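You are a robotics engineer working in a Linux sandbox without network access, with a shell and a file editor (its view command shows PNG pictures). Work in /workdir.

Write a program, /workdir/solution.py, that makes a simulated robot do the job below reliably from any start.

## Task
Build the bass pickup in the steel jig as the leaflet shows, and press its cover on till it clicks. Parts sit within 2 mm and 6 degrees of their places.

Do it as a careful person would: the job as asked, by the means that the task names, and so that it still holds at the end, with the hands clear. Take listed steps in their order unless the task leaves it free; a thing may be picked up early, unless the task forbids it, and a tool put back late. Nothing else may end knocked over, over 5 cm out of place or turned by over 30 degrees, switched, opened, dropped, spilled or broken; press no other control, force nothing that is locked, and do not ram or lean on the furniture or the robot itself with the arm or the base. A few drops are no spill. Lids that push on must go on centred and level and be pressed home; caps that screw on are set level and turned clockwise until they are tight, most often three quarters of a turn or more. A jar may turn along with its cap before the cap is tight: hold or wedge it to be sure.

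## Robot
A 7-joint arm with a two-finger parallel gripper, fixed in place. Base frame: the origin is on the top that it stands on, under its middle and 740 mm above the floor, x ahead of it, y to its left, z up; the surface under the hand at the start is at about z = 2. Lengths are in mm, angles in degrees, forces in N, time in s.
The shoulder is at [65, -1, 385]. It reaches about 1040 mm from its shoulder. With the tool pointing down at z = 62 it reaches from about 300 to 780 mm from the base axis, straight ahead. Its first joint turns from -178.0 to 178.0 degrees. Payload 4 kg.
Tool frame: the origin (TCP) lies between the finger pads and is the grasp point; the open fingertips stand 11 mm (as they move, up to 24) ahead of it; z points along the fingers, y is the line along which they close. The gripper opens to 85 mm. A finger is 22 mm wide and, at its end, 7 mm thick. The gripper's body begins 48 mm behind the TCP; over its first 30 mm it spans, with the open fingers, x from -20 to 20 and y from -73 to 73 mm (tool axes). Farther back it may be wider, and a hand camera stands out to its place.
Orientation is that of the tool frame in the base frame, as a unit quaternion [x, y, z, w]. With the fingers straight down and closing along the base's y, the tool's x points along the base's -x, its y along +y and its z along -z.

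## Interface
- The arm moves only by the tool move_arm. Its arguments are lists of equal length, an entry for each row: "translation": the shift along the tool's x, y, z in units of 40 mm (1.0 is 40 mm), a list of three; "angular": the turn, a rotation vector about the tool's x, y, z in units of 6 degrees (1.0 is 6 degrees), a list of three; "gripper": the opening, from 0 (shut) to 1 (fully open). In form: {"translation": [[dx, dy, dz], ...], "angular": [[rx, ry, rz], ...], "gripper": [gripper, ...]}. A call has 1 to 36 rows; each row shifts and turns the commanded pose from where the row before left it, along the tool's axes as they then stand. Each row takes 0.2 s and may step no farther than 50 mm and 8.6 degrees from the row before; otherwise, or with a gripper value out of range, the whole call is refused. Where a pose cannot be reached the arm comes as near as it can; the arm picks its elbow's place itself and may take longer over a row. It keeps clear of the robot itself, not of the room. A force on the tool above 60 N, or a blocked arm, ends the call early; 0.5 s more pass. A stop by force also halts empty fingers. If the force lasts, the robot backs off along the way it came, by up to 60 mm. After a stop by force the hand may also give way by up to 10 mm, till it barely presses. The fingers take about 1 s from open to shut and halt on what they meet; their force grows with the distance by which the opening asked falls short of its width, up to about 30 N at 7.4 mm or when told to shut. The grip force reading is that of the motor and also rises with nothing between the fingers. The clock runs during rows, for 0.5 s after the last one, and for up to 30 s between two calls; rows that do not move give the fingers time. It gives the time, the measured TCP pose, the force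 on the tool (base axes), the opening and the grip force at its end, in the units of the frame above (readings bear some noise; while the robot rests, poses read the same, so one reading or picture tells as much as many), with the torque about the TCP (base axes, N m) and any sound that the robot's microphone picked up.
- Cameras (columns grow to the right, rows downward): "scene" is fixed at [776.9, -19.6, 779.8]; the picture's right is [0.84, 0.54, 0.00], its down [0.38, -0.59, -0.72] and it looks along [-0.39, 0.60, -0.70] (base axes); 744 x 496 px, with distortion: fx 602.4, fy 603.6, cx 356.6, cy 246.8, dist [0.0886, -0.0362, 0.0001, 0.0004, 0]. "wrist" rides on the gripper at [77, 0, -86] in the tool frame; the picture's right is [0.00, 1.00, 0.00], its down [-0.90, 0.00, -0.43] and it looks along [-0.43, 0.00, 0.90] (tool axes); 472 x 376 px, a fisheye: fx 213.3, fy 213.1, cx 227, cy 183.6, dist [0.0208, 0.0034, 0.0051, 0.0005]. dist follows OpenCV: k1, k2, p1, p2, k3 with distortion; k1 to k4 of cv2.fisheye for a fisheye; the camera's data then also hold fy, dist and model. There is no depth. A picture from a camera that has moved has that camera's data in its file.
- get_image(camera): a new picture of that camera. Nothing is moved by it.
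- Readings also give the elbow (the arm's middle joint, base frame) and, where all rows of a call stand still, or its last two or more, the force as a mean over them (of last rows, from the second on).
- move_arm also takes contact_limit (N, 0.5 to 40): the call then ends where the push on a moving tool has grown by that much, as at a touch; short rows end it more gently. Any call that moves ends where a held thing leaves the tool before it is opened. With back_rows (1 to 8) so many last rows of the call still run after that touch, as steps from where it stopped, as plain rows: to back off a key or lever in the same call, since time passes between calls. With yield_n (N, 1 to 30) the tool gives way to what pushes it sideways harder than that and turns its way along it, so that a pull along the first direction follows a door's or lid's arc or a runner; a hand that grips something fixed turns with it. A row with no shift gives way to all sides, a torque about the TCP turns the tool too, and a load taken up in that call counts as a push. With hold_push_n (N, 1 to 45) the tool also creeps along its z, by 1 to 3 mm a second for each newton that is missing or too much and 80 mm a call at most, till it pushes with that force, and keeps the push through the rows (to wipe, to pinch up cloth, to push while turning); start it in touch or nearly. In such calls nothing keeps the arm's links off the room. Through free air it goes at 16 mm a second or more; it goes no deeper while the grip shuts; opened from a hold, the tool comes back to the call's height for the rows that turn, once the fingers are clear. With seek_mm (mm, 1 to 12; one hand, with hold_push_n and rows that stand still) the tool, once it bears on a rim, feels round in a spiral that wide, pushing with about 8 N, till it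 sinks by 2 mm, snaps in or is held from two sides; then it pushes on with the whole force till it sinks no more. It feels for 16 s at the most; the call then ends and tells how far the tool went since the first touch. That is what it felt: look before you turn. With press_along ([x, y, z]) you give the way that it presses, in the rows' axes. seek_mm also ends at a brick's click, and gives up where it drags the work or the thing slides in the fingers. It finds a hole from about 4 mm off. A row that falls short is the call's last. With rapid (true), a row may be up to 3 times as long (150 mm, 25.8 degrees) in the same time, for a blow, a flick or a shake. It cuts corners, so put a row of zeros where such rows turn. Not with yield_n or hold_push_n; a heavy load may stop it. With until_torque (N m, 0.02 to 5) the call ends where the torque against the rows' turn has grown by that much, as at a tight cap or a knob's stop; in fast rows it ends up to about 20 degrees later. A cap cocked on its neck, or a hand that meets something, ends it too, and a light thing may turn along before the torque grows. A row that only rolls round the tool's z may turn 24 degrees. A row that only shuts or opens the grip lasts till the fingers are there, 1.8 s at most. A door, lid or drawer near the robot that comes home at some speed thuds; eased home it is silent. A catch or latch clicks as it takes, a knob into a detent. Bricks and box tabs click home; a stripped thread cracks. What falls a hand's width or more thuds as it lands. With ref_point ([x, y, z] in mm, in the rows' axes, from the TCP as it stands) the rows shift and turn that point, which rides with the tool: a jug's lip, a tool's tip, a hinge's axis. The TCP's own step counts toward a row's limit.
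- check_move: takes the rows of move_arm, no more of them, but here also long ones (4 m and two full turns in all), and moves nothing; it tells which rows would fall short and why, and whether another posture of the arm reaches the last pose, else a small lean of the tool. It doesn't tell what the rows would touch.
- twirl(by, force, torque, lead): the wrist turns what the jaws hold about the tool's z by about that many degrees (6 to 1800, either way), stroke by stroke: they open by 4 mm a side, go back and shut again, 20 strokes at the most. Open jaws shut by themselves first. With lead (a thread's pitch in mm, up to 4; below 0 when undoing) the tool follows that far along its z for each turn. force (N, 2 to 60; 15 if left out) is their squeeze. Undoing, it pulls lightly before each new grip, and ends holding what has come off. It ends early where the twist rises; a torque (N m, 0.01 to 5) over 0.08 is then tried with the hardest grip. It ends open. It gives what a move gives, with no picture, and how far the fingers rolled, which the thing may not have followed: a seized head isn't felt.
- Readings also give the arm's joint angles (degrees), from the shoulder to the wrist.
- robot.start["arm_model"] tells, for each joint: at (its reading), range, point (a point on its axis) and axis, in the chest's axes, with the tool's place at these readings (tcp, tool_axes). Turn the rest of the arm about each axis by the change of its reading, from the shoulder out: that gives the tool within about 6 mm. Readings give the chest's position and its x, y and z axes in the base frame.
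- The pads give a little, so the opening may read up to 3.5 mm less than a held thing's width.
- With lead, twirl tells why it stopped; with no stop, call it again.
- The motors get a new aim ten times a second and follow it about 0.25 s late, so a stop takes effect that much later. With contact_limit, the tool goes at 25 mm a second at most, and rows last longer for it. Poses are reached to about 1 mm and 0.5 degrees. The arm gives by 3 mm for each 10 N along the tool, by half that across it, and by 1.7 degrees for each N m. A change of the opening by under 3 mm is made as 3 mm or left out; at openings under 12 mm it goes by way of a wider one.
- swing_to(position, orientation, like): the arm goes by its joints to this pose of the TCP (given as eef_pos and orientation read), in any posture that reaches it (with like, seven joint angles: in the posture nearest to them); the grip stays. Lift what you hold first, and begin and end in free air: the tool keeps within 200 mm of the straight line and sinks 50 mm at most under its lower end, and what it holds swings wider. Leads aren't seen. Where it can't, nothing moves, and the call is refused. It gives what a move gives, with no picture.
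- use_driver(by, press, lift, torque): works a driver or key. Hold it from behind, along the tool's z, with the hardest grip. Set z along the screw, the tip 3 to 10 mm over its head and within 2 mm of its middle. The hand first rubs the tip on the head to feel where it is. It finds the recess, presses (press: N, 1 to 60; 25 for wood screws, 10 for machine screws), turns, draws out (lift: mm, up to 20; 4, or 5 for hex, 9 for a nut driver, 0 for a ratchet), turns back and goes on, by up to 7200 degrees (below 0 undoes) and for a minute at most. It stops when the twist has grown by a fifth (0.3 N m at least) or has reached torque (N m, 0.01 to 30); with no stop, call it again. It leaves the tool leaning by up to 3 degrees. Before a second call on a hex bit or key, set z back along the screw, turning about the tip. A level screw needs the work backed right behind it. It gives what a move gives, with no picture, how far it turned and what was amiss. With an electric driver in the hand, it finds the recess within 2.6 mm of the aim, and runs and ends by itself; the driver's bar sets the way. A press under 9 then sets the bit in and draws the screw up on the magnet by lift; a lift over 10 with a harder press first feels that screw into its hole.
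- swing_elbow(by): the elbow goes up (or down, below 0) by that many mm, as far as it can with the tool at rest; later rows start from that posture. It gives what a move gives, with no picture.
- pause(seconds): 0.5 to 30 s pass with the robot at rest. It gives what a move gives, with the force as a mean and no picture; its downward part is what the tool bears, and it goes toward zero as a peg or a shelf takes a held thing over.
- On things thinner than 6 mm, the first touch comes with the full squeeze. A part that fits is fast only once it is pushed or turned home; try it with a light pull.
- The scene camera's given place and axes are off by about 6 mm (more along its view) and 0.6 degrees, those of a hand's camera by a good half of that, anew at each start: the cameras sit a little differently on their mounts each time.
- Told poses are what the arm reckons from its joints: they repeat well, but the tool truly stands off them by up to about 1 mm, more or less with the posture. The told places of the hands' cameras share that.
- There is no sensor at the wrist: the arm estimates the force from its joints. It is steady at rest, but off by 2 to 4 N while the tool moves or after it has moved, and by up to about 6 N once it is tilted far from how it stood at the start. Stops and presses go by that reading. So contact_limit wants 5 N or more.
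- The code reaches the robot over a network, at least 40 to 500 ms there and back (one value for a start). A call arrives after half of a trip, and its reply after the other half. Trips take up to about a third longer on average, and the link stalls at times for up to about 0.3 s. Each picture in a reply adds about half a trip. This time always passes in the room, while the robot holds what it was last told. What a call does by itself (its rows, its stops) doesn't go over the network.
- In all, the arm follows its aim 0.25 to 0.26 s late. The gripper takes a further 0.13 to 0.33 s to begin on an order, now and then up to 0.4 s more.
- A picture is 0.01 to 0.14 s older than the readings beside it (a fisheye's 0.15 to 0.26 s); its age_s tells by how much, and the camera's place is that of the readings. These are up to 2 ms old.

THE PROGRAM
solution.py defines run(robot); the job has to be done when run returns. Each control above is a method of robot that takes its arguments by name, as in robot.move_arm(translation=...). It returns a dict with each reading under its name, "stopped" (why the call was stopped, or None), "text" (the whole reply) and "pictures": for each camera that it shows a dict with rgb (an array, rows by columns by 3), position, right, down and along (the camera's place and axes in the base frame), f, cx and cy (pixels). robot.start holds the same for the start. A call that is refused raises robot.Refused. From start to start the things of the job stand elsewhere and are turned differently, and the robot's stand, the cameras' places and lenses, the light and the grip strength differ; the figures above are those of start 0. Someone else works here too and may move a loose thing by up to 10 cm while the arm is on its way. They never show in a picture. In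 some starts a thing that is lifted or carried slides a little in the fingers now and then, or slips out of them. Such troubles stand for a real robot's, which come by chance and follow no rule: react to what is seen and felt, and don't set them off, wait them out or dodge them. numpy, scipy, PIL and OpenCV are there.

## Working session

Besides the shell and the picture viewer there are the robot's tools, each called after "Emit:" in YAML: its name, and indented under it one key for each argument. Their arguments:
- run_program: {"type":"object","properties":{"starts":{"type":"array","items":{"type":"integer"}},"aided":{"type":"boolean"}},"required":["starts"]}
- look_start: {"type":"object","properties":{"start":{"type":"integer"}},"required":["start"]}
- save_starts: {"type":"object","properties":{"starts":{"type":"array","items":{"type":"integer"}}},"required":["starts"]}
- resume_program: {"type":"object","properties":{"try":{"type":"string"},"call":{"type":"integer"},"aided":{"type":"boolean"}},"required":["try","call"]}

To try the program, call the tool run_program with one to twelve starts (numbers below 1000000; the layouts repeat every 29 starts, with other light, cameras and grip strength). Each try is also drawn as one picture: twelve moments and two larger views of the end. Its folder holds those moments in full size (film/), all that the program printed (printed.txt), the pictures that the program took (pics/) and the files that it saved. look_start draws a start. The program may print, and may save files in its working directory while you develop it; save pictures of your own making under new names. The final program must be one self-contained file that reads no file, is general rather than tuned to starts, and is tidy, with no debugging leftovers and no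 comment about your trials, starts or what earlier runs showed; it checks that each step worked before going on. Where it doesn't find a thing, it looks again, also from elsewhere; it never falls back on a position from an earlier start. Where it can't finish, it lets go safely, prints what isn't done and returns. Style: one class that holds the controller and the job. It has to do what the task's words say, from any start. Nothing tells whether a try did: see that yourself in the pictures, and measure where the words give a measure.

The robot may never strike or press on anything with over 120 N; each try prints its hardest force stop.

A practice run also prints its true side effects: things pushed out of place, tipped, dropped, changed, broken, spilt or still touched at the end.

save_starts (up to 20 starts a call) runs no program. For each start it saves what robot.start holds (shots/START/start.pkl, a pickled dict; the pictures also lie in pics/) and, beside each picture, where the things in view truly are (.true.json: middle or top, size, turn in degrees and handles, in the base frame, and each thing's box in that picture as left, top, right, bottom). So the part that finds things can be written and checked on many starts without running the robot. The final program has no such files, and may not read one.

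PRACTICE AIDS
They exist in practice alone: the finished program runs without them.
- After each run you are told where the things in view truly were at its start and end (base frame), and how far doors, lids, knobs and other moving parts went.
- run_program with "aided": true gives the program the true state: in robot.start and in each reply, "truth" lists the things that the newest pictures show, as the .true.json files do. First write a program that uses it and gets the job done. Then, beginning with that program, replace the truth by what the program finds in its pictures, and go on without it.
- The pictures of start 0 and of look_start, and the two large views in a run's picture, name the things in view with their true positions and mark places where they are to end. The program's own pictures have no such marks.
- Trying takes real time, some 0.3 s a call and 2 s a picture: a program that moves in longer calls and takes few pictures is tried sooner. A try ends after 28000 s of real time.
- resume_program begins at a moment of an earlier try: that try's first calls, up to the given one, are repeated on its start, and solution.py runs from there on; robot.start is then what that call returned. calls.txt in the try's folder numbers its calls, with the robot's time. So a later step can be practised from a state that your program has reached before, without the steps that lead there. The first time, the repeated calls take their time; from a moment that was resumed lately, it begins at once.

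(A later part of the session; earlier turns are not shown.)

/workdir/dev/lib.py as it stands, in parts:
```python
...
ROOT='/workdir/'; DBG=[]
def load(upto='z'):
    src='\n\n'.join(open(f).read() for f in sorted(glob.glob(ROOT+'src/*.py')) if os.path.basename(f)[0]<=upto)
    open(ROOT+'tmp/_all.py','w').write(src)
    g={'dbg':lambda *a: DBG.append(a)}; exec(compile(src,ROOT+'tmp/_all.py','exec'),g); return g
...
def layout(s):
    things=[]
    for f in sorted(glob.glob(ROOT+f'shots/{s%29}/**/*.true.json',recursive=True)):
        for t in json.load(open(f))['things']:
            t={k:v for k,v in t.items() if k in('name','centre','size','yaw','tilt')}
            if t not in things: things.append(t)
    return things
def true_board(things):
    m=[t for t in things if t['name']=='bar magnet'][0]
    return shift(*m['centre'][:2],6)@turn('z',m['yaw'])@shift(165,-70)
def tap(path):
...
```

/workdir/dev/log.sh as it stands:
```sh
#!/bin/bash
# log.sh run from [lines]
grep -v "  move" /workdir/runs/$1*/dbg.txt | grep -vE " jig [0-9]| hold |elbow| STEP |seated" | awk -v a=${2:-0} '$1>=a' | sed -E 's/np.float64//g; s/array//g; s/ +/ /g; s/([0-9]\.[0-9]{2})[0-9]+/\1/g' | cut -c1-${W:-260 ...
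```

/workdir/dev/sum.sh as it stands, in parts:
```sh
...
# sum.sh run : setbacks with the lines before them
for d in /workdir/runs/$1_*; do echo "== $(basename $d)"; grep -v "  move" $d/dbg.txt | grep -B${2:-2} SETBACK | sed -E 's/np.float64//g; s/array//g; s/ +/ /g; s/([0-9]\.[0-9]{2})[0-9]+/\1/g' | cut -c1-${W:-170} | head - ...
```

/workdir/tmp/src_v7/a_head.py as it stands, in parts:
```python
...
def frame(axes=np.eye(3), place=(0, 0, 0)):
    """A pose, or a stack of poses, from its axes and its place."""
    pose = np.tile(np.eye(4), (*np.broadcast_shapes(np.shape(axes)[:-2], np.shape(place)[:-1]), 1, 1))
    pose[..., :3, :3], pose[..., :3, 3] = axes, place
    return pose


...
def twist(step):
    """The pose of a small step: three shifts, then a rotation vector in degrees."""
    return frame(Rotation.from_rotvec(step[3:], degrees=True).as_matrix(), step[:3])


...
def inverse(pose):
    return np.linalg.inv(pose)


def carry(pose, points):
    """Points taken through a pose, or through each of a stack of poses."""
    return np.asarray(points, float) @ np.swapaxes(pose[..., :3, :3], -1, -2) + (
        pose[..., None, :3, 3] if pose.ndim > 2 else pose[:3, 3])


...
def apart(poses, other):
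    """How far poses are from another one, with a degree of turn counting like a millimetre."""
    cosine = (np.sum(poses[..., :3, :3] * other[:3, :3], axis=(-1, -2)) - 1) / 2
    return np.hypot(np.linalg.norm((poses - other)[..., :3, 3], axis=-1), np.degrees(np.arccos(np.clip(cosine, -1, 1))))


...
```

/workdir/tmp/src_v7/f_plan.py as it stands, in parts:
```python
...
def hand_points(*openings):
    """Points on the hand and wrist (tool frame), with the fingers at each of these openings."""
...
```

Emit:
run_program:
  starts: [174,175,176,177,178,179,180,181,182,183,184,185]

```text
start 174: the program ran to its end; ended at 468 s after 244 calls; force stops 0; side effects: none; picture: runs/034_start174/film.png
truly, at the start (base frame, mm): pickup jig middle [365.0, 486.0, 23.0], turned 146.0 degrees; bar magnet middle [245.0, 315.0, 21.0], turned 90.0 degrees; base plate middle [233.0, 480.0, 24.0], turned 90.0 degrees; wound coil middle [436.0, 701.0, 16.0], turned 17.0 degrees; wound coil middle [323.0, 625.0, 17.0], turned 89.0 degrees; pole piece middle [305.0, 340.0, 20.0], turned 25.0 degrees; pole piece middle [182.0, 336.0, 12.0], turned 28.0 degrees; pole piece middle [334.0, 381.0, 20.0], turned -100.0 degrees; pole piece middle [455.0, 323.0, 12.0], turned -50.0 degrees; pole piece middle [232.0, 389.0, 20.0], turned 140.0 degrees; pole piece middle [206.0, 226.0, 7.0], turned -178.0 degrees; pole piece middle [176.0, 522.0, 12.0], turned 165.0 degrees; pole piece middle [454.0, 251.0, 12.0], turned 80.0 degrees; bass pickup cover middle [175.0, 644.0, 15.0], turned -57.0 degrees; fret oil bottle middle [449.0, 180.0, 43.0], turned 90.0 degrees; wax jar middle [449.0, 105.0, 25.0], turned 90.0 degrees
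truly, at the end (base frame, mm): pickup jig middle [365.0, 487.0, 23.0], turned 146.0 degrees; base plate middle [365.0, 487.0, 34.0], turned 146.0 degrees; pole piece middle [367.0, 473.0, 38.0], turned 135.0 degrees; pole piece middle [351.0, 484.0, 38.0], turned 97.0 degrees; pole piece middle [382.0, 462.0, 38.0], turned -14.0 degrees; pole piece middle [348.0, 512.0, 38.0], turned -50.0 degrees; pole piece middle [379.0, 491.0, 38.0], turned 82.0 degrees; pole piece middle [395.0, 480.0, 38.0], turned -135.0 degrees; pole piece middle [336.0, 495.0, 38.0], turned 146.0 degrees; pole piece middle [364.0, 502.0, 38.0], turned 102.0 degrees; bass pickup cover middle [365.0, 487.0, 38.0], turned -35.0 degrees; blue job board middle [315.0, 480.0, 10.0], turned 90.0 degrees; polish bottle middle [380.0, 180.0, 52.0], turned 90.0 degrees; fret oil bottle middle [449.0, 180.0, 43.0], turned 90.0 degrees; pick tin middle [372.0, 105.0, 30.0], turned 90.0 degrees; maple caddy middle [315.0, 858.0, 13.0], turned 90.0 degrees
The pickup is built and its cover has clicked.

start 175: the program ran to its end; ended at 595 s after 332 calls; force stops 0; side effects: none; picture: runs/034_start175/film.png
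truly, at the start (base frame, mm): pickup jig middle [345.0, 480.0, 23.0], turned 90.0 degrees; bar magnet middle [245.0, 315.0, 21.0], turned 90.0 degrees; base plate middle [233.0, 480.0, 24.0], turned 90.0 degrees; wound coil middle [438.0, 659.0, 16.0], turned 46.0 degrees; wound coil middle [444.0, 438.0, 14.0], turned 68.0 degrees; pole piece middle [254.0, 385.0, 20.0], turned -66.0 degrees; pole piece middle [455.0, 281.0, 12.0], turned 13.0 degrees; pole piece middle [445.0, 317.0, 7.0], turned 90.0 degrees; pole piece middle [292.0, 330.0, 20.0], turned -1.0 degrees; pole piece middle [314.0, 599.0, 20.0], turned -79.0 degrees; pole piece middle [300.0, 626.0, 20.0], turned -150.0 degrees; pole piece middle [392.0, 284.0, 20.0], turned -9.0 degrees; pole piece middle [355.0, 224.0, 12.0], turned 62.0 degrees; bass pickup cover middle [193.0, 614.0, 17.0], turned 139.0 degrees; wax jar middle [449.0, 105.0, 25.0], turned 90.0 degrees; fret oil bottle middle [449.0, 180.0, 43.0], turned 90.0 degrees
truly, at the end (base frame, mm): pickup jig middle [345.0, 480.0, 23.0], turned 90.0 degrees; base plate middle [345.0, 480.0, 34.0], turned 90.0 degrees; pole piece middle [334.0, 452.0, 38.0], turned -122.0 degrees; pole piece middle [356.0, 452.0, 38.0], turned 47.0 degrees; pole piece middle [334.0, 508.0, 38.0], turned 68.0 degrees; pole piece middle [356.0, 470.0, 38.0], turned 45.0 degrees; pole piece middle [334.0, 471.0, 38.0], turned -68.0 degrees; pole piece middle [356.0, 489.0, 38.0], turned -135.0 degrees; pole piece middle [334.0, 490.0, 38.0], turned -16.0 degrees; pole piece middle [356.0, 508.0, 38.0], turned 46.0 degrees; bass pickup cover middle [345.0, 480.0, 38.0], turned 90.0 degrees; blue job board middle [315.0, 480.0, 10.0], turned 90.0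 degrees; polish bottle middle [379.0, 175.0, 52.0], turned 88.0 degrees; fret oil bottle middle [449.0, 180.0, 43.0], turned 90.0 degrees; pick tin middle [372.0, 105.0, 30.0], turned 90.0 degrees; maple caddy middle [315.0, 858.0, 13.0], turned 90.0 degrees
Setback: stopped in row 1: the held thing left the tool; the commanded pose is now the measured one.
Setback: the fingers missed the pole.
Setback: the cover is not where it was.
The pickup is built and its cover has clicked.

start 176: the program ran to its end; ended at 449 s after 233 calls; force stops 0; side effects: none; picture: runs/034_start176/film.png
truly, at the start (base frame, mm): pickup jig middle [548.0, 131.0, 23.0], turned 45.0 degrees; bar magnet middle [361.0, 85.0, 21.0], turned 45.0 degrees; base plate middle [425.0, 215.0, 21.0], turned 121.0 degrees; wound coil middle [778.0, 212.0, 14.0], turned -91.0 degrees; wound coil middle [654.0, 101.0, 15.0], turned -69.0 degrees; pole piece middle [554.0, -10.0, 12.0], turned 128.0 degrees; pole piece middle [324.0, 108.0, 20.0], turned -115.0 degrees; pole piece middle [310.0, 45.0, 20.0], turned -147.0 degrees; pole piece middle [379.0, 158.0, 20.0], turned 117.0 degrees; pole piece middle [576.0, 8.0, 12.0], turned 136.0 degrees; pole piece middle [541.0, 261.0, 20.0], turned -48.0 degrees; pole piece middle [367.0, 30.0, 20.0], turned 156.0 degrees; pole piece middle [461.0, -17.0, 20.0], turned -121.0 degrees; bass pickup cover middle [677.0, 311.0, 18.0], turned -28.0 degrees; blue job board middle [527.0, 152.0, 10.0], turned 45.0 degrees; leaflet middle [286.0, 484.0, 133.0], turned 47.0 degrees
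truly, at the end (base frame, mm): pickup jig middle [548.0, 131.0, 23.0], turned 45.0 degrees; base plate middle [548.0, 131.0, 34.0], turned 45.0 degrees; pole piece middle [562.0, 130.0, 38.0], turned 155.0 degrees; pole piece middle [520.0, 119.0, 38.0], turned -122.0 degrees; pole piece middle [534.0, 132.0, 38.0], turned -134.0 degrees; pole piece middle [549.0, 117.0, 38.0], turned 126.0 degrees; pole piece middle [575.0, 144.0, 38.0], turned 105.0 degrees; pole piece middle [547.0, 146.0, 38.0], turned -30.0 degrees; pole piece middle [560.0, 159.0, 38.0], turned 179.0 degrees; pole piece middle [536.0, 104.0, 38.0], turned -114.0 degrees; bass pickup cover middle [548.0, 131.0, 38.0], turned 45.0 degrees; blue job board middle [527.0, 152.0, 10.0], turned 45.0 degrees; polish bottle middle [361.0, -106.0, 52.0], turned 45.0 degrees; fret oil bottle middle [409.0, -155.0, 43.0], turned 45.0 degrees; pick tin middle [302.0, -153.0, 30.0], turned 45.0 degrees; orange duster middle [211.0, -44.0, 22.0], its own corners [[154.0, -32.0, 1.0], [186.0, 38.0, 3.0], [221.0, -96.0, 31.0], [205.0, -142.0, 1.0]], 20% lying open
The pickup is built and its cover has clicked.

start 177: the program ran to its end; ended at 450 s after 251 calls; force stops 0; side effects: none; picture: runs/034_start177/film.png
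truly, at the start (base frame, mm): pickup jig middle [445.0, 430.0, 23.0], turned 90.0 degrees; bar magnet middle [345.0, 265.0, 21.0], turned 90.0 degrees; base plate middle [352.0, 494.0, 22.0], turned -99.0 degrees; wound coil middle [547.0, 395.0, 14.0], turned -47.0 degrees; wound coil middle [437.0, 572.0, 17.0], turned 48.0 degrees; pole piece middle [281.0, 186.0, 12.0], turned -87.0 degrees; pole piece middle [337.0, 204.0, 20.0], turned -170.0 degrees; pole piece middle [420.0, 207.0, 20.0], turned 91.0 degrees; pole piece middle [379.0, 260.0, 20.0], turned -96.0 degrees; pole piece middle [550.0, 302.0, 12.0], turned 137.0 degrees; pole piece middle [307.0, 581.0, 20.0], turned 51.0 degrees; pole piece middle [391.0, 317.0, 20.0], turned 167.0 degrees; pole piece middle [277.0, 405.0, 12.0], turned 27.0 degrees; bass pickup cover middle [537.0, 618.0, 17.0], turned 149.0 degrees; blue job board middle [415.0, 430.0, 10.0], turned 90.0 degrees; polish bottle middle [480.0, 130.0, 52.0], turned 90.0 degrees
truly, at the end (base frame, mm): pickup jig middle [446.0, 430.0, 23.0], turned 90.0 degrees; base plate middle [446.0, 430.0, 34.0], turned -90.0 degrees; pole piece middle [457.0, 402.0, 38.0], turned -113.0 degrees; pole piece middle [435.0, 402.0, 38.0], turned 159.0 degrees; pole piece middle [435.0, 459.0, 38.0], turned 103.0 degrees; pole piece middle [457.0, 421.0, 38.0], turned -47.0 degrees; pole piece middle [457.0, 440.0, 38.0], turned -162.0 degrees; pole piece middle [457.0, 459.0, 38.0], turned 73.0 degrees; pole piece middle [435.0, 421.0, 38.0], turned -180.0 degrees; pole piece middle [435.0, 440.0, 38.0], turned 9.0 degrees; bass pickup cover middle [446.0, 430.0, 38.0], turned -90.0 degrees; blue job board middle [415.0, 430.0, 10.0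], turned 90.0 degrees; polish bottle middle [480.0, 130.0, 52.0], turned 90.0 degrees; fret oil bottle middle [549.0, 130.0, 43.0], turned 90.0 degrees; pick tin middle [472.0, 55.0, 30.0], turned 90.0 degrees; orange duster middle [330.0, 68.0, 22.0], its own corners [[281.0, 36.0, 1.0], [255.0, 108.0, 3.0], [375.0, 38.0, 31.0], [395.0, -5.0, 1.0]], 20% lying open
The pickup is built and its cover has clicked.

start 178: the program ran to its end; ended at 578 s after 302 calls; force stops 0; side effects: none; picture: runs/034_start178/film.png
truly, at the start (base frame, mm): pickup jig middle [529.0, 472.0, 23.0], turned -24.0 degrees; bar magnet middle [345.0, 265.0, 21.0], turned 90.0 degrees; base plate middle [362.0, 470.0, 23.0], turned 176.0 degrees; wound coil middle [526.0, 635.0, 17.0], turned 14.0 degrees; wound coil middle [410.0, 659.0, 17.0], turned -168.0 degrees; pole piece middle [284.0, 182.0, 12.0], turned 5.0 degrees; pole piece middle [499.0, 357.0, 20.0], turned 167.0 degrees; pole piece middle [543.0, 215.0, 12.0], turned -71.0 degrees; pole piece middle [447.0, 378.0, 20.0], turned 135.0 degrees; pole piece middle [403.0, 296.0, 20.0], turned -101.0 degrees; pole piece middle [531.0, 350.0, 20.0], turned -135.0 degrees; pole piece middle [434.0, 286.0, 20.0], turned 105.0 degrees; pole piece middle [315.0, 565.0, 20.0], turned 122.0 degrees; bass pickup cover middle [296.0, 623.0, 18.0], turned -163.0 degrees; polish bottle middle [480.0, 130.0, 52.0], turned 90.0 degrees; fret oil bottle middle [549.0, 130.0, 43.0], turned 90.0 degrees
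truly, at the end (base frame, mm): pickup jig middle [529.0, 473.0, 23.0], turned -24.0 degrees; base plate middle [530.0, 473.0, 34.0], turned 156.0 degrees; pole piece middle [543.0, 479.0, 38.0], turned 87.0 degrees; pole piece middle [534.0, 460.0, 38.0], turned 102.0 degrees; pole piece middle [516.0, 467.0, 38.0], turned -103.0 degrees; pole piece middle [525.0, 487.0, 38.0], turned 148.0 degrees; pole piece middle [508.0, 495.0, 38.0], turned -84.0 degrees; pole piece middle [551.0, 452.0, 38.0], turned 165.0 degrees; pole piece middle [560.0, 472.0, 38.0], turned 120.0 degrees; pole piece middle [499.0, 475.0, 38.0], turned 128.0 degrees; bass pickup cover middle [530.0, 473.0, 38.0], turned 156.0 degrees; blue job board middle [415.0, 430.0, 10.0], turned 90.0 degrees; fret oil bottle middle [549.0, 130.0, 43.0], turned 90.0 degrees; polish bottle middle [480.0, 130.0, 52.0], turned 90.0 degrees; maple caddy middle [415.0, 808.0, 13.0], turned 90.0 degrees; wax jar middle [549.0, 55.0, 25.0], turned 90.0 degrees
Setback: stopped in row 4: the held thing left the tool; the commanded pose is now the measured one.
A plate lies amiss and has to be taken up again.
The pickup is built and its cover has clicked.

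start 179: the program ran to its end; ended at 427 s after 231 calls; force stops 0; side effects: none; picture: runs/034_start179/film.png
truly, at the start (base frame, mm): pickup jig middle [463.0, 473.0, 23.0], turned 127.0 degrees; bar magnet middle [295.0, 315.0, 21.0], turned 90.0 degrees; base plate middle [233.0, 485.0, 14.0], turned 176.0 degrees; wound coil middle [504.0, 654.0, 14.0], turned 143.0 degrees; wound coil middle [357.0, 669.0, 17.0], turned -32.0 degrees; pole piece middle [232.0, 265.0, 12.0], turned -153.0 degrees; pole piece middle [326.0, 530.0, 20.0], turned 106.0 degrees; pole piece middle [502.0, 337.0, 12.0], turned 90.0 degrees; pole piece middle [233.0, 340.0, 12.0], turned -3.0 degrees; pole piece middle [281.0, 402.0, 20.0], turned 21.0 degrees; pole piece middle [348.0, 567.0, 20.0], turned 64.0 degrees; pole piece middle [353.0, 421.0, 20.0], turned 175.0 degrees; pole piece middle [456.0, 602.0, 20.0], turned 115.0 degrees; bass pickup cover middle [246.0, 673.0, 18.0], turned 136.0 degrees; polish bottle middle [430.0, 180.0, 52.0], turned 90.0 degrees; pick tin middle [422.0, 105.0, 30.0], turned 90.0 degrees
truly, at the end (base frame, mm): pickup jig middle [463.0, 473.0, 23.0], turned 127.0 degrees; base plate middle [464.0, 473.0, 34.0], turned -54.0 degrees; pole piece middle [461.0, 459.0, 38.0], turned -112.0 degrees; pole piece middle [467.0, 487.0, 38.0], turned 156.0 degrees; pole piece middle [490.0, 457.0, 38.0], turned 109.0 degrees; pole piece middle [472.0, 444.0, 38.0], turned -35.0 degrees; pole piece middle [450.0, 475.0, 38.0], turned 82.0 degrees; pole piece middle [438.0, 490.0, 38.0], turned 58.0 degrees; pole piece middle [456.0, 503.0, 38.0], turned -118.0 degrees; pole piece middle [478.0, 472.0, 38.0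], turned 159.0 degrees; bass pickup cover middle [464.0, 473.0, 38.0], turned 127.0 degrees; blue job board middle [365.0, 480.0, 10.0], turned 90.0 degrees; polish bottle middle [430.0, 180.0, 52.0], turned 90.0 degrees; fret oil bottle middle [499.0, 180.0, 43.0], turned 90.0 degrees; pick tin middle [422.0, 105.0, 30.0], turned 90.0 degrees; wax jar middle [499.0, 105.0, 25.0], turned 90.0 degrees
The pickup is built and its cover has clicked.

start 180: the program ran to its end; ended at 501 s after 291 calls; force stops 0; side effects: none; picture: runs/034_start180/film.png
truly, at the start (base frame, mm): pickup jig middle [395.0, 480.0, 23.0], turned 90.0 degrees; bar magnet middle [295.0, 315.0, 21.0], turned 90.0 degrees; base plate middle [421.0, 274.0, 22.0], turned -89.0 degrees; wound coil middle [476.0, 592.0, 17.0], turned -166.0 degrees; wound coil middle [406.0, 667.0, 17.0], turned -142.0 degrees; pole piece middle [386.0, 353.0, 20.0], turned 2.0 degrees; pole piece middle [226.0, 396.0, 12.0], turned -146.0 degrees; pole piece middle [255.0, 257.0, 20.0], turned -163.0 degrees; pole piece middle [461.0, 466.0, 20.0], turned 112.0 degrees; pole piece middle [227.0, 482.0, 12.0], turned 106.0 degrees; pole piece middle [361.0, 361.0, 20.0], turned -143.0 degrees; pole piece middle [503.0, 439.0, 12.0], turned 119.0 degrees; pole piece middle [297.0, 382.0, 20.0], turned 4.0 degrees; bass pickup cover middle [279.0, 639.0, 18.0], turned -178.0 degrees; leaflet middle [-103.0, 575.0, 133.0], turned 78.0 degrees; blue job board middle [365.0, 480.0, 10.0], turned 90.0 degrees
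truly, at the end (base frame, mm): pickup jig middle [395.0, 480.0, 23.0], turned 90.0 degrees; base plate middle [396.0, 481.0, 34.0], turned -90.0 degrees; pole piece middle [385.0, 509.0, 38.0], turned 15.0 degrees; pole piece middle [407.0, 471.0, 38.0], turned -111.0 degrees; pole piece middle [385.0, 452.0, 38.0], turned -176.0 degrees; pole piece middle [385.0, 490.0, 38.0], turned 133.0 degrees; pole piece middle [385.0, 471.0, 38.0], turned 107.0 degrees; pole piece middle [407.0, 509.0, 38.0], turned -78.0 degrees; pole piece middle [407.0, 490.0, 38.0], turned 167.0 degrees; pole piece middle [407.0, 452.0, 38.0], turned -1.0 degrees; bass pickup cover middle [396.0, 481.0, 38.0], turned -90.0 degrees; blue job board middle [365.0, 480.0, 10.0], turned 90.0 degrees; polish bottle middle [430.0, 180.0, 52.0], turned 90.0 degrees; fret oil bottle middle [499.0, 180.0, 43.0], turned 90.0 degrees; pick tin middle [422.0, 105.0, 30.0], turned 90.0 degrees; orange duster middle [280.0, 118.0, 22.0], its own corners [[231.0, 86.0, 1.0], [205.0, 158.0, 3.0], [325.0, 88.0, 31.0], [345.0, 45.0, 1.0]], 20% lying open
Setback: stopped in row 1: the held thing left the tool; the commanded pose is now the measured one.
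Setback: stopped in row 7: the held thing left the tool; the commanded pose is now the measured one.
The pickup is built and its cover has clicked.

start 181: the program ran to its end; ended at 585 s after 305 calls; force stops 0; side effects: none; picture: runs/034_start181/film.png
truly, at the start (base frame, mm): pickup jig middle [435.0, 418.0, 23.0], turned 78.0 degrees; bar magnet middle [245.0, 265.0, 21.0], turned 90.0 degrees; base plate middle [210.0, 414.0, 21.0], turned -11.0 degrees; wound coil middle [446.0, 643.0, 12.0], turned 90.0 degrees; wound coil middle [188.0, 571.0, 14.0], turned 105.0 degrees; pole piece middle [427.0, 306.0, 20.0], turned -39.0 degrees; pole piece middle [231.0, 196.0, 20.0], turned -64.0 degrees; pole piece middle [390.0, 535.0, 20.0], turned 59.0 degrees; pole piece middle [369.0, 171.0, 12.0], turned 67.0 degrees; pole piece middle [302.0, 303.0, 20.0], turned 157.0 degrees; pole piece middle [209.0, 329.0, 20.0], turned -114.0 degrees; pole piece middle [177.0, 326.0, 12.0], turned -121.0 degrees; pole piece middle [177.0, 493.0, 12.0], turned 134.0 degrees; bass pickup cover middle [326.0, 611.0, 18.0], turned 86.0 degrees; fret oil bottle middle [449.0, 130.0, 43.0], turned 90.0 degrees; wax jar middle [449.0, 55.0, 25.0], turned 90.0 degrees
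truly, at the end (base frame, mm): pickup jig middle [437.0, 418.0, 23.0], turned 79.0 degrees; base plate middle [439.0, 418.0, 33.0], turned 79.0 degrees; pole piece middle [431.0, 430.0, 38.0], turned -19.0 degrees; pole piece middle [428.0, 411.0, 39.0], turned -14.0 degrees; pole piece middle [424.0, 393.0, 39.0], turned 86.0 degrees; pole piece middle [445.0, 388.0, 36.0], turned 17.0 degrees; pole piece middle [449.0, 407.0, 36.0], turned 151.0 degrees; pole piece middle [453.0, 425.0, 35.0], turned -117.0 degrees; pole piece middle [435.0, 448.0, 38.0], turned -120.0 degrees; pole piece middle [456.0, 444.0, 35.0], turned 48.0 degrees; bass pickup cover middle [440.0, 418.0, 38.0], turned 79.0 degrees; blue job board middle [315.0, 430.0, 10.0], turned 90.0 degrees; fret oil bottle middle [449.0, 130.0, 43.0], turned 90.0 degrees; polish bottle middle [380.0, 130.0, 52.0], turned 90.0 degrees; wax jar middle [449.0, 55.0, 25.0], turned 90.0 degrees; pick tin middle [372.0, 55.0, 30.0], turned 90.0 degrees
Setback: the coil is not where it was.
Setback: no coil was found.
The pickup is built and its cover has clicked.

start 182: the program ran to its end; ended at 505 s after 256 calls; force stops 0; side effects: none; picture: runs/034_start182/film.png
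truly, at the start (base frame, mm): pickup jig middle [445.0, 480.0, 23.0], turned 90.0 degrees; bar magnet middle [345.0, 315.0, 21.0], turned 90.0 degrees; base plate middle [312.0, 464.0, 21.0], turned 2.0 degrees; wound coil middle [548.0, 560.0, 14.0], turned 6.0 degrees; wound coil middle [529.0, 703.0, 17.0], turned -147.0 degrees; pole piece middle [421.0, 379.0, 20.0], turned -66.0 degrees; pole piece middle [380.0, 372.0, 20.0], turned -111.0 degrees; pole piece middle [286.0, 377.0, 12.0], turned -27.0 degrees; pole piece middle [545.0, 420.0, 7.0], turned -90.0 degrees; pole piece middle [424.0, 341.0, 20.0], turned -94.0 degrees; pole piece middle [310.0, 587.0, 20.0], turned 71.0 degrees; pole piece middle [459.0, 233.0, 7.0], turned 0.0 degrees; pole piece middle [474.0, 326.0, 20.0], turned -73.0 degrees; bass pickup cover middle [340.0, 669.0, 18.0], turned 25.0 degrees; blue job board middle [415.0, 480.0, 10.0], turned 90.0 degrees; polish bottle middle [480.0, 180.0, 52.0], turned 90.0 degrees
truly, at the end (base frame, mm): pickup jig middle [445.0, 480.0, 23.0], turned 90.0 degrees; base plate middle [446.0, 481.0, 34.0], turned 90.0 degrees; pole piece middle [435.0, 471.0, 38.0], turned -56.0 degrees; pole piece middle [457.0, 471.0, 38.0], turned -77.0 degrees; pole piece middle [435.0, 452.0, 38.0], turned -73.0 degrees; pole piece middle [457.0, 509.0, 38.0], turned -76.0 degrees; pole piece middle [435.0, 490.0, 38.0], turned -72.0 degrees; pole piece middle [457.0, 452.0, 38.0], turned 75.0 degrees; pole piece middle [435.0, 509.0, 38.0], turned 155.0 degrees; pole piece middle [457.0, 490.0, 38.0], turned -13.0 degrees; bass pickup cover middle [446.0, 481.0, 38.0], turned 89.0 degrees; blue job board middle [415.0, 480.0, 10.0], turned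 90.0 degrees; polish bottle middle [480.0, 180.0, 52.0], turned 90.0 degrees; fret oil bottle middle [549.0, 180.0, 43.0], turned 90.0 degrees; pick tin middle [472.0, 105.0, 30.0], turned 90.0 degrees; maple caddy middle [415.0, 858.0, 13.0], turned 90.0 degrees
The pickup is built and its cover has clicked.

start 183: the program ran to its end; ended at 449 s after 256 calls; force stops 0; side effects: none; picture: runs/034_start183/film.png
truly, at the start (base frame, mm): pickup jig middle [345.0, 480.0, 23.0], turned 90.0 degrees; bar magnet middle [245.0, 315.0, 21.0], turned 90.0 degrees; base plate middle [206.0, 507.0, 22.0], turned 48.0 degrees; wound coil middle [429.0, 700.0, 17.0], turned -66.0 degrees; wound coil middle [449.0, 597.0, 14.0], turned 56.0 degrees; pole piece middle [327.0, 358.0, 20.0], turned -123.0 degrees; pole piece middle [385.0, 230.0, 12.0], turned 160.0 degrees; pole piece middle [394.0, 375.0, 20.0], turned -169.0 degrees; pole piece middle [330.0, 580.0, 20.0], turned -76.0 degrees; pole piece middle [306.0, 312.0, 20.0], turned 173.0 degrees; pole piece middle [207.0, 377.0, 20.0], turned 137.0 degrees; pole piece middle [216.0, 232.0, 12.0], turned 103.0 degrees; pole piece middle [245.0, 629.0, 20.0], turned 80.0 degrees; bass pickup cover middle [182.0, 670.0, 16.0], turned -121.0 degrees; fret oil bottle middle [449.0, 180.0, 43.0], turned 90.0 degrees; polish bottle middle [380.0, 180.0, 52.0], turned 90.0 degrees
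truly, at the end (base frame, mm): pickup jig middle [345.0, 480.0, 23.0], turned 90.0 degrees; base plate middle [346.0, 481.0, 34.0], turned 90.0 degrees; pole piece middle [335.0, 471.0, 38.0], turned -74.0 degrees; pole piece middle [335.0, 490.0, 38.0], turned 160.0 degrees; pole piece middle [357.0, 509.0, 38.0], turned 162.0 degrees; pole piece middle [357.0, 471.0, 38.0], turned -71.0 degrees; pole piece middle [357.0, 452.0, 38.0], turned -159.0 degrees; pole piece middle [357.0, 490.0, 38.0], turned 137.0 degrees; pole piece middle [335.0, 509.0, 38.0], turned 92.0 degrees; pole piece middle [335.0, 452.0, 38.0], turned 96.0 degrees; bass pickup cover middle [346.0, 481.0, 38.0], turned -90.0 degrees; blue job board middle [315.0, 480.0, 10.0], turned 90.0 degrees; polish bottle middle [380.0, 180.0, 52.0], turned 90.0 degrees; fret oil bottle middle [449.0, 180.0, 43.0], turned 90.0 degrees; pick tin middle [372.0, 105.0, 30.0], turned 90.0 degrees; leaflet middle [-54.0, 520.0, 133.0], turned 91.0 degrees
The pickup is built and its cover has clicked.

start 184: the program ran to its end; ended at 500 s after 270 calls; force stops 0; side effects: none; picture: runs/034_start184/film.png
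truly, at the start (base frame, mm): pickup jig middle [445.0, 480.0, 23.0], turned 90.0 degrees; bar magnet middle [345.0, 315.0, 21.0], turned 90.0 degrees; base plate middle [288.0, 527.0, 19.0], turned 158.0 degrees; wound coil middle [522.0, 650.0, 17.0], turned -57.0 degrees; wound coil middle [302.0, 690.0, 17.0], turned -114.0 degrees; pole piece middle [554.0, 356.0, 12.0], turned -97.0 degrees; pole piece middle [546.0, 499.0, 7.0], turned -91.0 degrees; pole piece middle [447.0, 324.0, 20.0], turned -24.0 degrees; pole piece middle [520.0, 432.0, 20.0], turned -145.0 degrees; pole piece middle [543.0, 303.0, 12.0], turned -8.0 degrees; pole piece middle [317.0, 390.0, 20.0], turned 163.0 degrees; pole piece middle [378.0, 553.0, 20.0], turned -104.0 degrees; pole piece middle [407.0, 265.0, 20.0], turned -158.0 degrees; bass pickup cover middle [438.0, 663.0, 18.0], turned -106.0 degrees; blue job board middle [415.0, 480.0, 10.0], turned 90.0 degrees; polish bottle middle [480.0, 180.0, 52.0], turned 90.0 degrees
truly, at the end (base frame, mm): pickup jig middle [445.0, 480.0, 23.0], turned 90.0 degrees; base plate middle [446.0, 480.0, 34.0], turned 90.0 degrees; pole piece middle [435.0, 490.0, 38.0], turned -47.0 degrees; pole piece middle [456.0, 452.0, 38.0], turned -86.0 degrees; pole piece middle [435.0, 452.0, 38.0], turned 23.0 degrees; pole piece middle [456.0, 490.0, 38.0], turned -155.0 degrees; pole piece middle [435.0, 471.0, 38.0], turned 42.0 degrees; pole piece middle [435.0, 509.0, 38.0], turned 169.0 degrees; pole piece middle [456.0, 509.0, 38.0], turned -165.0 degrees; pole piece middle [456.0, 471.0, 38.0], turned -128.0 degrees; bass pickup cover middle [446.0, 480.0, 38.0], turned -90.0 degrees; blue job board middle [415.0, 480.0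, 10.0], turned 90.0 degrees; polish bottle middle [480.0, 180.0, 52.0], turned 90.0 degrees; fret oil bottle middle [549.0, 180.0, 43.0], turned 90.0 degrees; pick tin middle [472.0, 105.0, 30.0], turned 90.0 degrees; orange duster middle [330.0, 118.0, 22.0], its own corners [[281.0, 86.0, 1.0], [255.0, 158.0, 3.0], [375.0, 88.0, 31.0], [395.0, 45.0, 1.0]], 20% lying open
Setback: stopped in row 4: the held thing left the tool; the commanded pose is now the measured one.
The pickup is built and its cover has clicked.

start 185: the program ran to its end; ended at 693 s after 337 calls; force stops 0; side effects: none; picture: runs/034_start185/film.png
truly, at the start (base frame, mm): pickup jig middle [466.0, 462.0, 23.0], turned -3.0 degrees; bar magnet middle [295.0, 365.0, 21.0], turned 90.0 degrees; base plate middle [246.0, 524.0, 18.0], turned 84.0 degrees; wound coil middle [478.0, 733.0, 17.0], turned 43.0 degrees; wound coil middle [395.0, 695.0, 17.0], turned 90.0 degrees; pole piece middle [456.0, 572.0, 20.0], turned -112.0 degrees; pole piece middle [427.0, 549.0, 20.0], turned -150.0 degrees; pole piece middle [339.0, 388.0, 20.0], turned -85.0 degrees; pole piece middle [500.0, 542.0, 12.0], turned 19.0 degrees; pole piece middle [234.0, 430.0, 7.0], turned 90.0 degrees; pole piece middle [235.0, 370.0, 7.0], turned -90.0 degrees; pole piece middle [334.0, 437.0, 20.0], turned 133.0 degrees; pole piece middle [451.0, 317.0, 21.0], turned 92.0 degrees; bass pickup cover middle [304.0, 629.0, 18.0], turned 4.0 degrees; fret oil bottle middle [499.0, 230.0, 43.0], turned 90.0 degrees; polish bottle middle [430.0, 230.0, 52.0], turned 90.0 degrees
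truly, at the end (base frame, mm): pickup jig middle [466.0, 462.0, 23.0], turned -2.0 degrees; base plate middle [467.0, 463.0, 34.0], turned -2.0 degrees; pole piece middle [438.0, 475.0, 38.0], turned -92.0 degrees; pole piece middle [457.0, 474.0, 38.0], turned -150.0 degrees; pole piece middle [457.0, 453.0, 38.0], turned -139.0 degrees; pole piece middle [438.0, 454.0, 38.0], turned 35.0 degrees; pole piece middle [495.0, 472.0, 38.0], turned 13.0 degrees; pole piece middle [495.0, 451.0, 38.0], turned 133.0 degrees; pole piece middle [476.0, 452.0, 38.0], turned 74.0 degrees; pole piece middle [476.0, 473.0, 38.0], turned 87.0 degrees; bass pickup cover middle [467.0, 463.0, 38.0], turned -4.0 degrees; blue job board middle [365.0, 530.0, 10.0], turned 90.0 degrees; polish bottle middle [430.0, 230.0, 52.0], turned 90.0 degrees; fret oil bottle middle [499.0, 230.0, 43.0], turned 90.0 degrees; wax jar middle [499.0, 155.0, 25.0], turned 90.0 degrees; pick tin middle [422.0, 155.0, 30.0], turned 90.0 degrees
Setback: the plate is not where it was.
Setback: stopped in row 6: the held thing left the tool; the commanded pose is now the measured one.
The pickup is built and its cover has clicked.
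```

```bash
cd /workdir
W=170 dev/log.sh 034_start175 95 60 | grep -v " felt\| seat " ; cat dev/lib.py | head -50
```

```text
105 sighted coil 0.92 [-0.01 0.12 0.62 0.25 0.3 0.32]
105 grasp [ 0. 0. -24.89 -0. 0. -180. ] 33.8 11
123 sighted pole 0.65 [-0.41 0.25 -0.14 1.11 -1.9 -0. ]
123 grasp [ 0. 0. -26.1 -0. -0. 120. ] 22.5 7
137 sighted pole 0.67 [-0.28 0.24 -0.08 1.73 1.05 0. ]
137 grasp [ -0. 0.71 -26.96 3.93 -3.93 89.94] 22.5 11
151 sighted pole 0.64 [ 0. -0.38 -0.11 1.71 0.59 -0. ]
151 grasp [ 0. 0.71 -26.96 3.93 -3.93 89.94] 22.5 11
165 sighted pole 0.62 [-0.14 0.44 -0.06 2.31 -0.79 -0. ]
165 grasp [ 0. 0. -26.1 -0. -0. 105. ] 22.5 14
179 sighted pole 0.63 [-0.62 0.18 -0.06 1.28 -0.02 -0. ]
179 grasp [ -0. 0. -26.1 0. -0. 75. ] 22.5 8
193 sighted pole 0.62 [-0.1 -0.06 -0.11 0.59 -0.2 0. ]
193 grasp [ 0.71 1.24 -27.64 5.24 -9.07 59.84] 22.5 19
197 SETBACK the fingers missed the pole
216 survey cover 192,614,17 t8 0.79; pole 391,284,19 t0 0.54; pole 354,225,12 t2 0.34; lying pole 445,315,6 t0 0.48;
225 on jig pole [115. 100. 6.] t1 s0.25 m0.23; lying pole [-16. -15. 32.] t0 s0.32 m0.17; lying pole [-30. 4. 30.] t0 s0.34 m0.16; lying pole [-43. -11. 35.] t0 s0.35 m0.
228 sighted pole 0.62 [-0.27 0. -0.07 1.62 -1.03 0. ]
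228 grasp [ -0.35 0.61 -26.96 5.24 -3.02 119.91] 22.5 17
242 sighted pole 0.57 [-0.75 0.38 0.02 1.09 -1.32 0. ]
242 grasp [ 1.89 1.09 -28.12 3.93 -14.65 29.83] 22.5 19
256 sighted lying pole 0.57 [ 1.59 -2.05 0.21 0. -0.06 -0.18]
256 grasp [ -10.99 -0. -22.62 -46.59 0. -173.87] 22.5 5
260 park [367.46 600.93 30.1 ] (([ 0.03, -60. , 0. ]), (0.03)) 1.82
269 sighted pole 0.65 [ 0.32 0.64 -0.11 -2.47 0.01 -0. ]
269 grasp [ -0. -0. -26.1 0. 0. -90. ] 22.5 15
284 sighted cover 0.12 [-0.75 -2.45 1.73 -6.19 6.79 -6.27]
284 SETBACK the cover is not where it was
303 survey cover 136,641,10 t0 0.37;
312 on jig cover [-1. 0. 22.] t0 s0.29 m0.23; cover [ 1. -1. 41.] t15 s0.34 m0.20; cover [21. -2. 33.] t7 s0.31 m0.19; cover [-19. 1. 31.] t37 s0.31 m0.18; cover [ -1. -2
315 sighted cover 0.92 [-0.12 0.33 0.24 0.1 -0.03 -0.05]
315 grasp [ 0. 0. -21.25 -0. -0. 0. ] 61.6 8
import sys,glob,pickle,os
ROOT='/workdir/'; DBG=[]
def load(upto='z'):
    src='\n\n'.join(open(f).read() for f in sorted(glob.glob(ROOT+'src/*.py')) if os.path.basename(f)[0]<=upto)
    open(ROOT+'tmp/_all.py','w').write(src)
    g={'dbg':lambda *a: DBG.append(a)}; exec(compile(src,ROOT+'tmp/_all.py','exec'),g); return g
globals().update({k:v for k,v in load().items() if not k.startswith('__')})
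NAMES={'pickup jig':'jig','bar magnet':'magnet','base plate':'plate','wound coil':'coil','pole piece':'pole','bass pickup cover':'cover','blue job board':'board'}
def true_pose(t):
    k=NAMES[t['name']]; dz={'jig':-7,'plate':-4.5,'board':-4}.get(k,0)
    return shift(*t['centre'])@turn('z',t['yaw'])@shift(0,0,dz)
def crop(view,pts_cam,box,z=6,col=(0,0,255)):
    x0,y0,x1,y1=box
    im=cv2.resize(np.ascontiguousarray(view.lens['rgb'][y0:y1,x0:x1,::-1]),None,fx=z,fy=z,interpolation=cv2.INTER_CUBIC)
    for p in project(view.lens,pts_cam): cv2.circle(im,(int((p[0]-x0+.5)*z),int((p[1]-y0+.5)*z)),1,col,-1)
    return im
def tile(ims,n):
    h=max(i.shape[0] for i in ims); w=max(i.shape[1] for i in ims)
    ims=[np.pad(i,((0,h-i.shape[0]),(0,w-i.shape[1]),(0,0))) for i in ims]
    while len(ims)%n: ims.append(ims[0]*0)
    return np.vstack([np.hstack(ims[i:i+n]) for i in range(0,len(ims),n)])
import json
def layout(s):
    things=[]
    for f in sorted(glob.glob(ROOT+f'shots/{s%29}/**/*.true.json',recursive=True)):
        for t in json.load(open(f))['things']:
            t={k:v for k,v in t.items() if k in('name','centre','size','yaw','tilt')}
            if t not in things: things.append(t)
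    return things
def true_board(things):
    m=[t for t in things if t['name']=='bar magnet'][0]
    return shift(*m['centre'][:2],6)@turn('z',m['yaw'])@shift(165,-70)
def tap(path):
    out=[]
    with open(path,'rb') as f:
        while True:
            try: n,kw,r=pickle.load(f)
            except EOFError: return out
            if isinstance(r,dict) and r.get('pictures'):
                for p in r['pictures'].values(): p['rgb']=cv2.imdecode(p['rgb'],1)
            out.append((n,kw,r))
def tap_views(path):
    vs=[]
    for i,(n,kw,r) in enumerate(tap(path)):
        if not isinstance(r,dict): continue
        if 'eef_pos' in r: last=r
        if n=='get_image' and 'wrist' in r['pictures']: vs.append(make_view(r['pictures']['wrist'],last)); vs[-1].call=i; vs[-1].truth=r.get('truth')
    return vs
def surveys(only=None):
    for d in sorted(glob.glob(ROOT+'runs/*_start*')):
```

View /workdir/runs/034_start175/film.png

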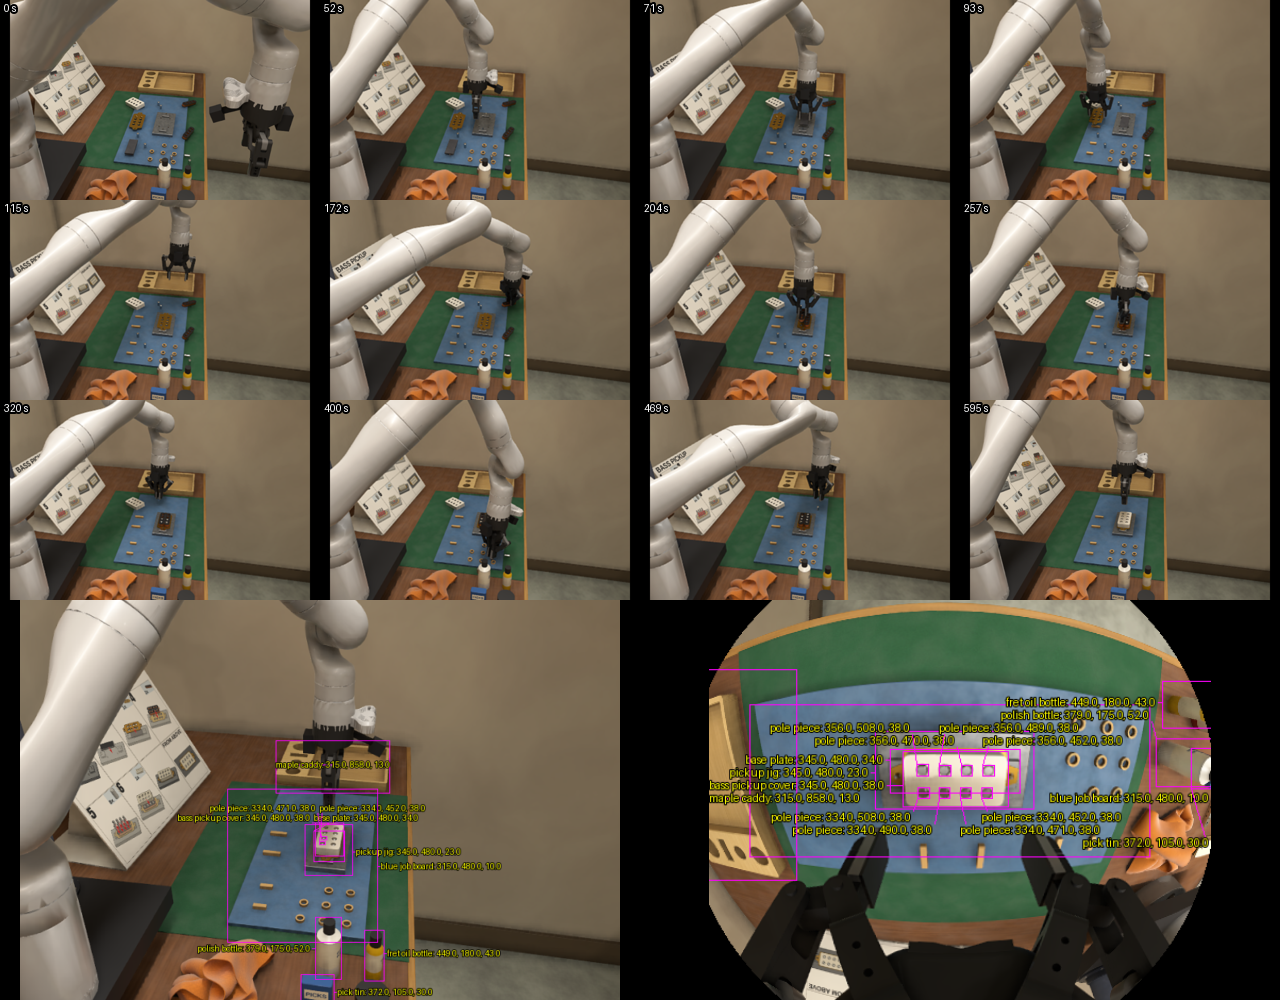

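```bash
cd /workdir/dev; ls; cat > tnear.py <<'EOF'
from lib import *
import sys
def rows_of(path):
    out=[];last=None
    with open(path,'rb') as f:
        i=-1
        while True:
            try: n,kw,r=pickle.load(f)
            except EOFError: return out
            i+=1
            if not isinstance(r,dict) or 'eef_pos' not in r: continue
            T=frame(Rotation.from_quat(r['orientation']).as_matrix(),r['eef_pos'])
            if n=='move_arm':
                P=last;ps=[]
                for t,a in zip(kw['translation'],kw['angular']):
                    for k in (.25,.5,.75,1): ps.append(P@twist(k*np.r_[np.array(t)*40,np.array(a)*6]))
                    P=ps[-1]
                if r['stopped']: ps=ps[:int(np.argmin([apart(p,T) for p in ps]))+1]
                out.append((i,np.array(ps),r['grip_width']))
            last=T
for d in sorted(sum([glob.glob(ROOT+'runs/'+a+'*') for a in sys.argv[1:]],[])):
    if not os.path.exists(d+'/tap.pkl'): continue
    s=int(d.split('start')[1]); th=layout(s); B=true_board(th)
    ref=layout(1); B1=true_board(ref); res=[]
    bott={t['name']:t for t in ref if 'bottle' in t['name']}
    for i,ps,w in rows_of(d+'/tap.pkl'):
        pts=carry(ps,hand_points(w)).reshape(-1,3)
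        for name,t in bott.items():
            c=carry(B@inverse(B1),t['centre']); r=t['size'][0]/2; top=c[2]+t['size'][2]/2
            dist=np.hypot(np.maximum(np.linalg.norm(pts[:,:2]-c[:2],axis=1)-r,0),np.maximum(pts[:,2]-top,0))
            k=dist.argmin(); res.append((round(dist[k],1),i,name[:6],hand_points(w)[k%len(hand_points(w))].round(),pts[k,2].round())) if dist[k]<25 else 0
    res.sort(key=lambda x:x[0]); print(os.path.basename(d),res[:3] if res and res[0][0]<15 else (res[0][0] if res else '-'))
print(bott)
EOF
python tnear.py 033 034 2>&1 | sed 's/np.float64//g; s/array//g; s/  */ /g'
```

```text
__pycache__
col.py
collect.py
e_tmp.py
ed.py
eproto.py
ex.py
fing.py
fing2.py
fing3.py
handeye.py
hook.py
lib.py
log.sh
mk_onjig.py
mk_surv.py
proto.py
replay.py
shape.py
sheet.py
slips.py
sum.sh
t1.py
t10.py
t2.py
t3.py
t4.py
t5.py
t6.py
t7.py
t8.py
t9.py
tboard.py
tcand.py
tcol.py
tcov.py
tdrop.py
tfall.py
tfalse.py
tfeat.py
tfind.py
tg.py
thold.py
tmc.py
tplan.py
tpole.py
trank.py
tsurv.py
v0.py
v_tmp.py
vcalls.py
vfind.py
vfit.py
vpatch.py
vterr.py
vtruth.py
x_cover.py
x_drop.py
x_drop2.py
x_fine.py
x_reach.py
x_resume.py
x_slip.py
x_stop.py
033_start162 [((5.3), 205, 'polish', ([-20., 58., -48.]), (104.0)), ((5.7), 206, 'polish', ([-20., 58., -48.]), (95.0)), ((6.1), 207, 'polish', ([-20., 58., -48.]), (96.0))]
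033_start163 [((11.8), 223, 'fret o', ([-20., 73., -48.]), (86.0)), ((12.0), 224, 'fret o', ([-20., 73., -48.]), (79.0)), ((12.1), 225, 'fret o', ([-20., 73., -48.]), (86.0))]
033_start164 [((5.2), 211, 'fret o', ([-20., 73., -48.]), (87.0)), ((5.8), 212, 'fret o', ([-20., 73., -48.]), (88.0)), ((5.9), 210, 'fret o', ([-20., 73., -48.]), (87.0))]
033_start165 19.5
033_start166 -
033_start167 [((0.5), 277, 'polish', ([ 20., 73., -68.]), (103.0)), ((0.7), 278, 'polish', ([ 20., 73., -68.]), (104.0)), ((1.3), 276, 'polish', ([ 20., 73., -68.]), (104.0))]
033_start168 -
033_start169 [((14.6), 201, 'polish', ([-16., 29., -4.]), (60.0)), ((15.1), 200, 'polish', ([-16., 29., -4.]), (60.0)), ((15.7), 204, 'polish', ([-16., 33., -13.]), (81.0))]
033_start170 [((3.7), 224, 'fret o', ([-20., 73., -48.]), (89.0)), ((3.9), 223, 'fret o', ([-20., 73., -48.]), (89.0)), ((5.9), 225, 'fret o', ([-20., 73., -48.]), (91.0))]
033_start171 [((4.7), 176, 'polish', ([ 20., 73., -68.]), (104.0)), ((4.8), 177, 'polish', ([ 20., 73., -68.]), (102.0)), ((4.8), 178, 'polish', ([ 20., 73., -68.]), (103.0))]
033_start172 [((2.0), 185, 'fret o', ([-16., 47., -23.]), (86.0)), ((2.0), 187, 'fret o', ([-20., 44., -48.]), (87.0)), ((2.5), 186, 'fret o', ([-16., 47., -23.]), (63.0))]
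033_start173 [((9.2), 172, 'polish', ([ -7., 73., -58.]), (104.0)), ((9.2), 173, 'polish', ([ -7., 73., -58.]), (104.0)), ((9.3), 174, 'polish', ([ -7., 73., -58.]), (105.0))]
034_start174 23.2
034_start175 [((0.0), 191, 'polish', ([-16., 38., -14.]), (104.0)), ((0.0), 194, 'polish', ([-16., 38., -14.]), (99.0)), ((0.0), 195, 'polish', ([-16., 38., -14.]), (73.0))]
034_start176 -
034_start177 18.6
034_start178 [((0.0), 175, 'fret o', ([-20., 73., -48.]), (85.0)), ((0.0), 176, 'fret o', ([-20., 73., -48.]), (85.0)), ((0.6), 177, 'fret o', ([-20., 73., -48.]), (86.0))]
034_start179 -
034_start180 16.7
034_start181 [((10.3), 277, 'polish', ([-11., 5., 24.]), (20.0)), ((10.3), 279, 'polish', ([-11., 5., 24.]), (55.0)), ((10.4), 278, 'polish', ([-11., 5., 24.]), (45.0))]
034_start182 23.0
034_start183 [((6.9), 151, 'fret o', ([-20., 73., -48.]), (89.0)), ((7.2), 152, 'fret o', ([-20., 73., -48.]), (89.0)), ((7.7), 153, 'fret o', ([-20., 73., -48.]), (90.0))]
034_start184 20.4
034_start185 [((9.1), 216, 'fret o', ([ -7., 73., -48.]), (89.0)), ((9.1), 217, 'fret o', ([ -7., 73., -48.]), (89.0)), ((11.1), 218, 'fret o', ([ -7., 73., -48.]), (91.0))]
{'fret oil bottle': {'name': 'fret oil bottle', 'centre': [449.0, 180.0, 43.0], 'size': [26.0, 26.0, 85.0], 'yaw': 90.0, 'tilt': 0}, 'polish bottle': {'name': 'polish bottle', 'centre': [380.0, 180.0, 52.0], 'size': [36.0, 36.0, 104.0], 'yaw': 90.0, 'tilt': 0}}
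```

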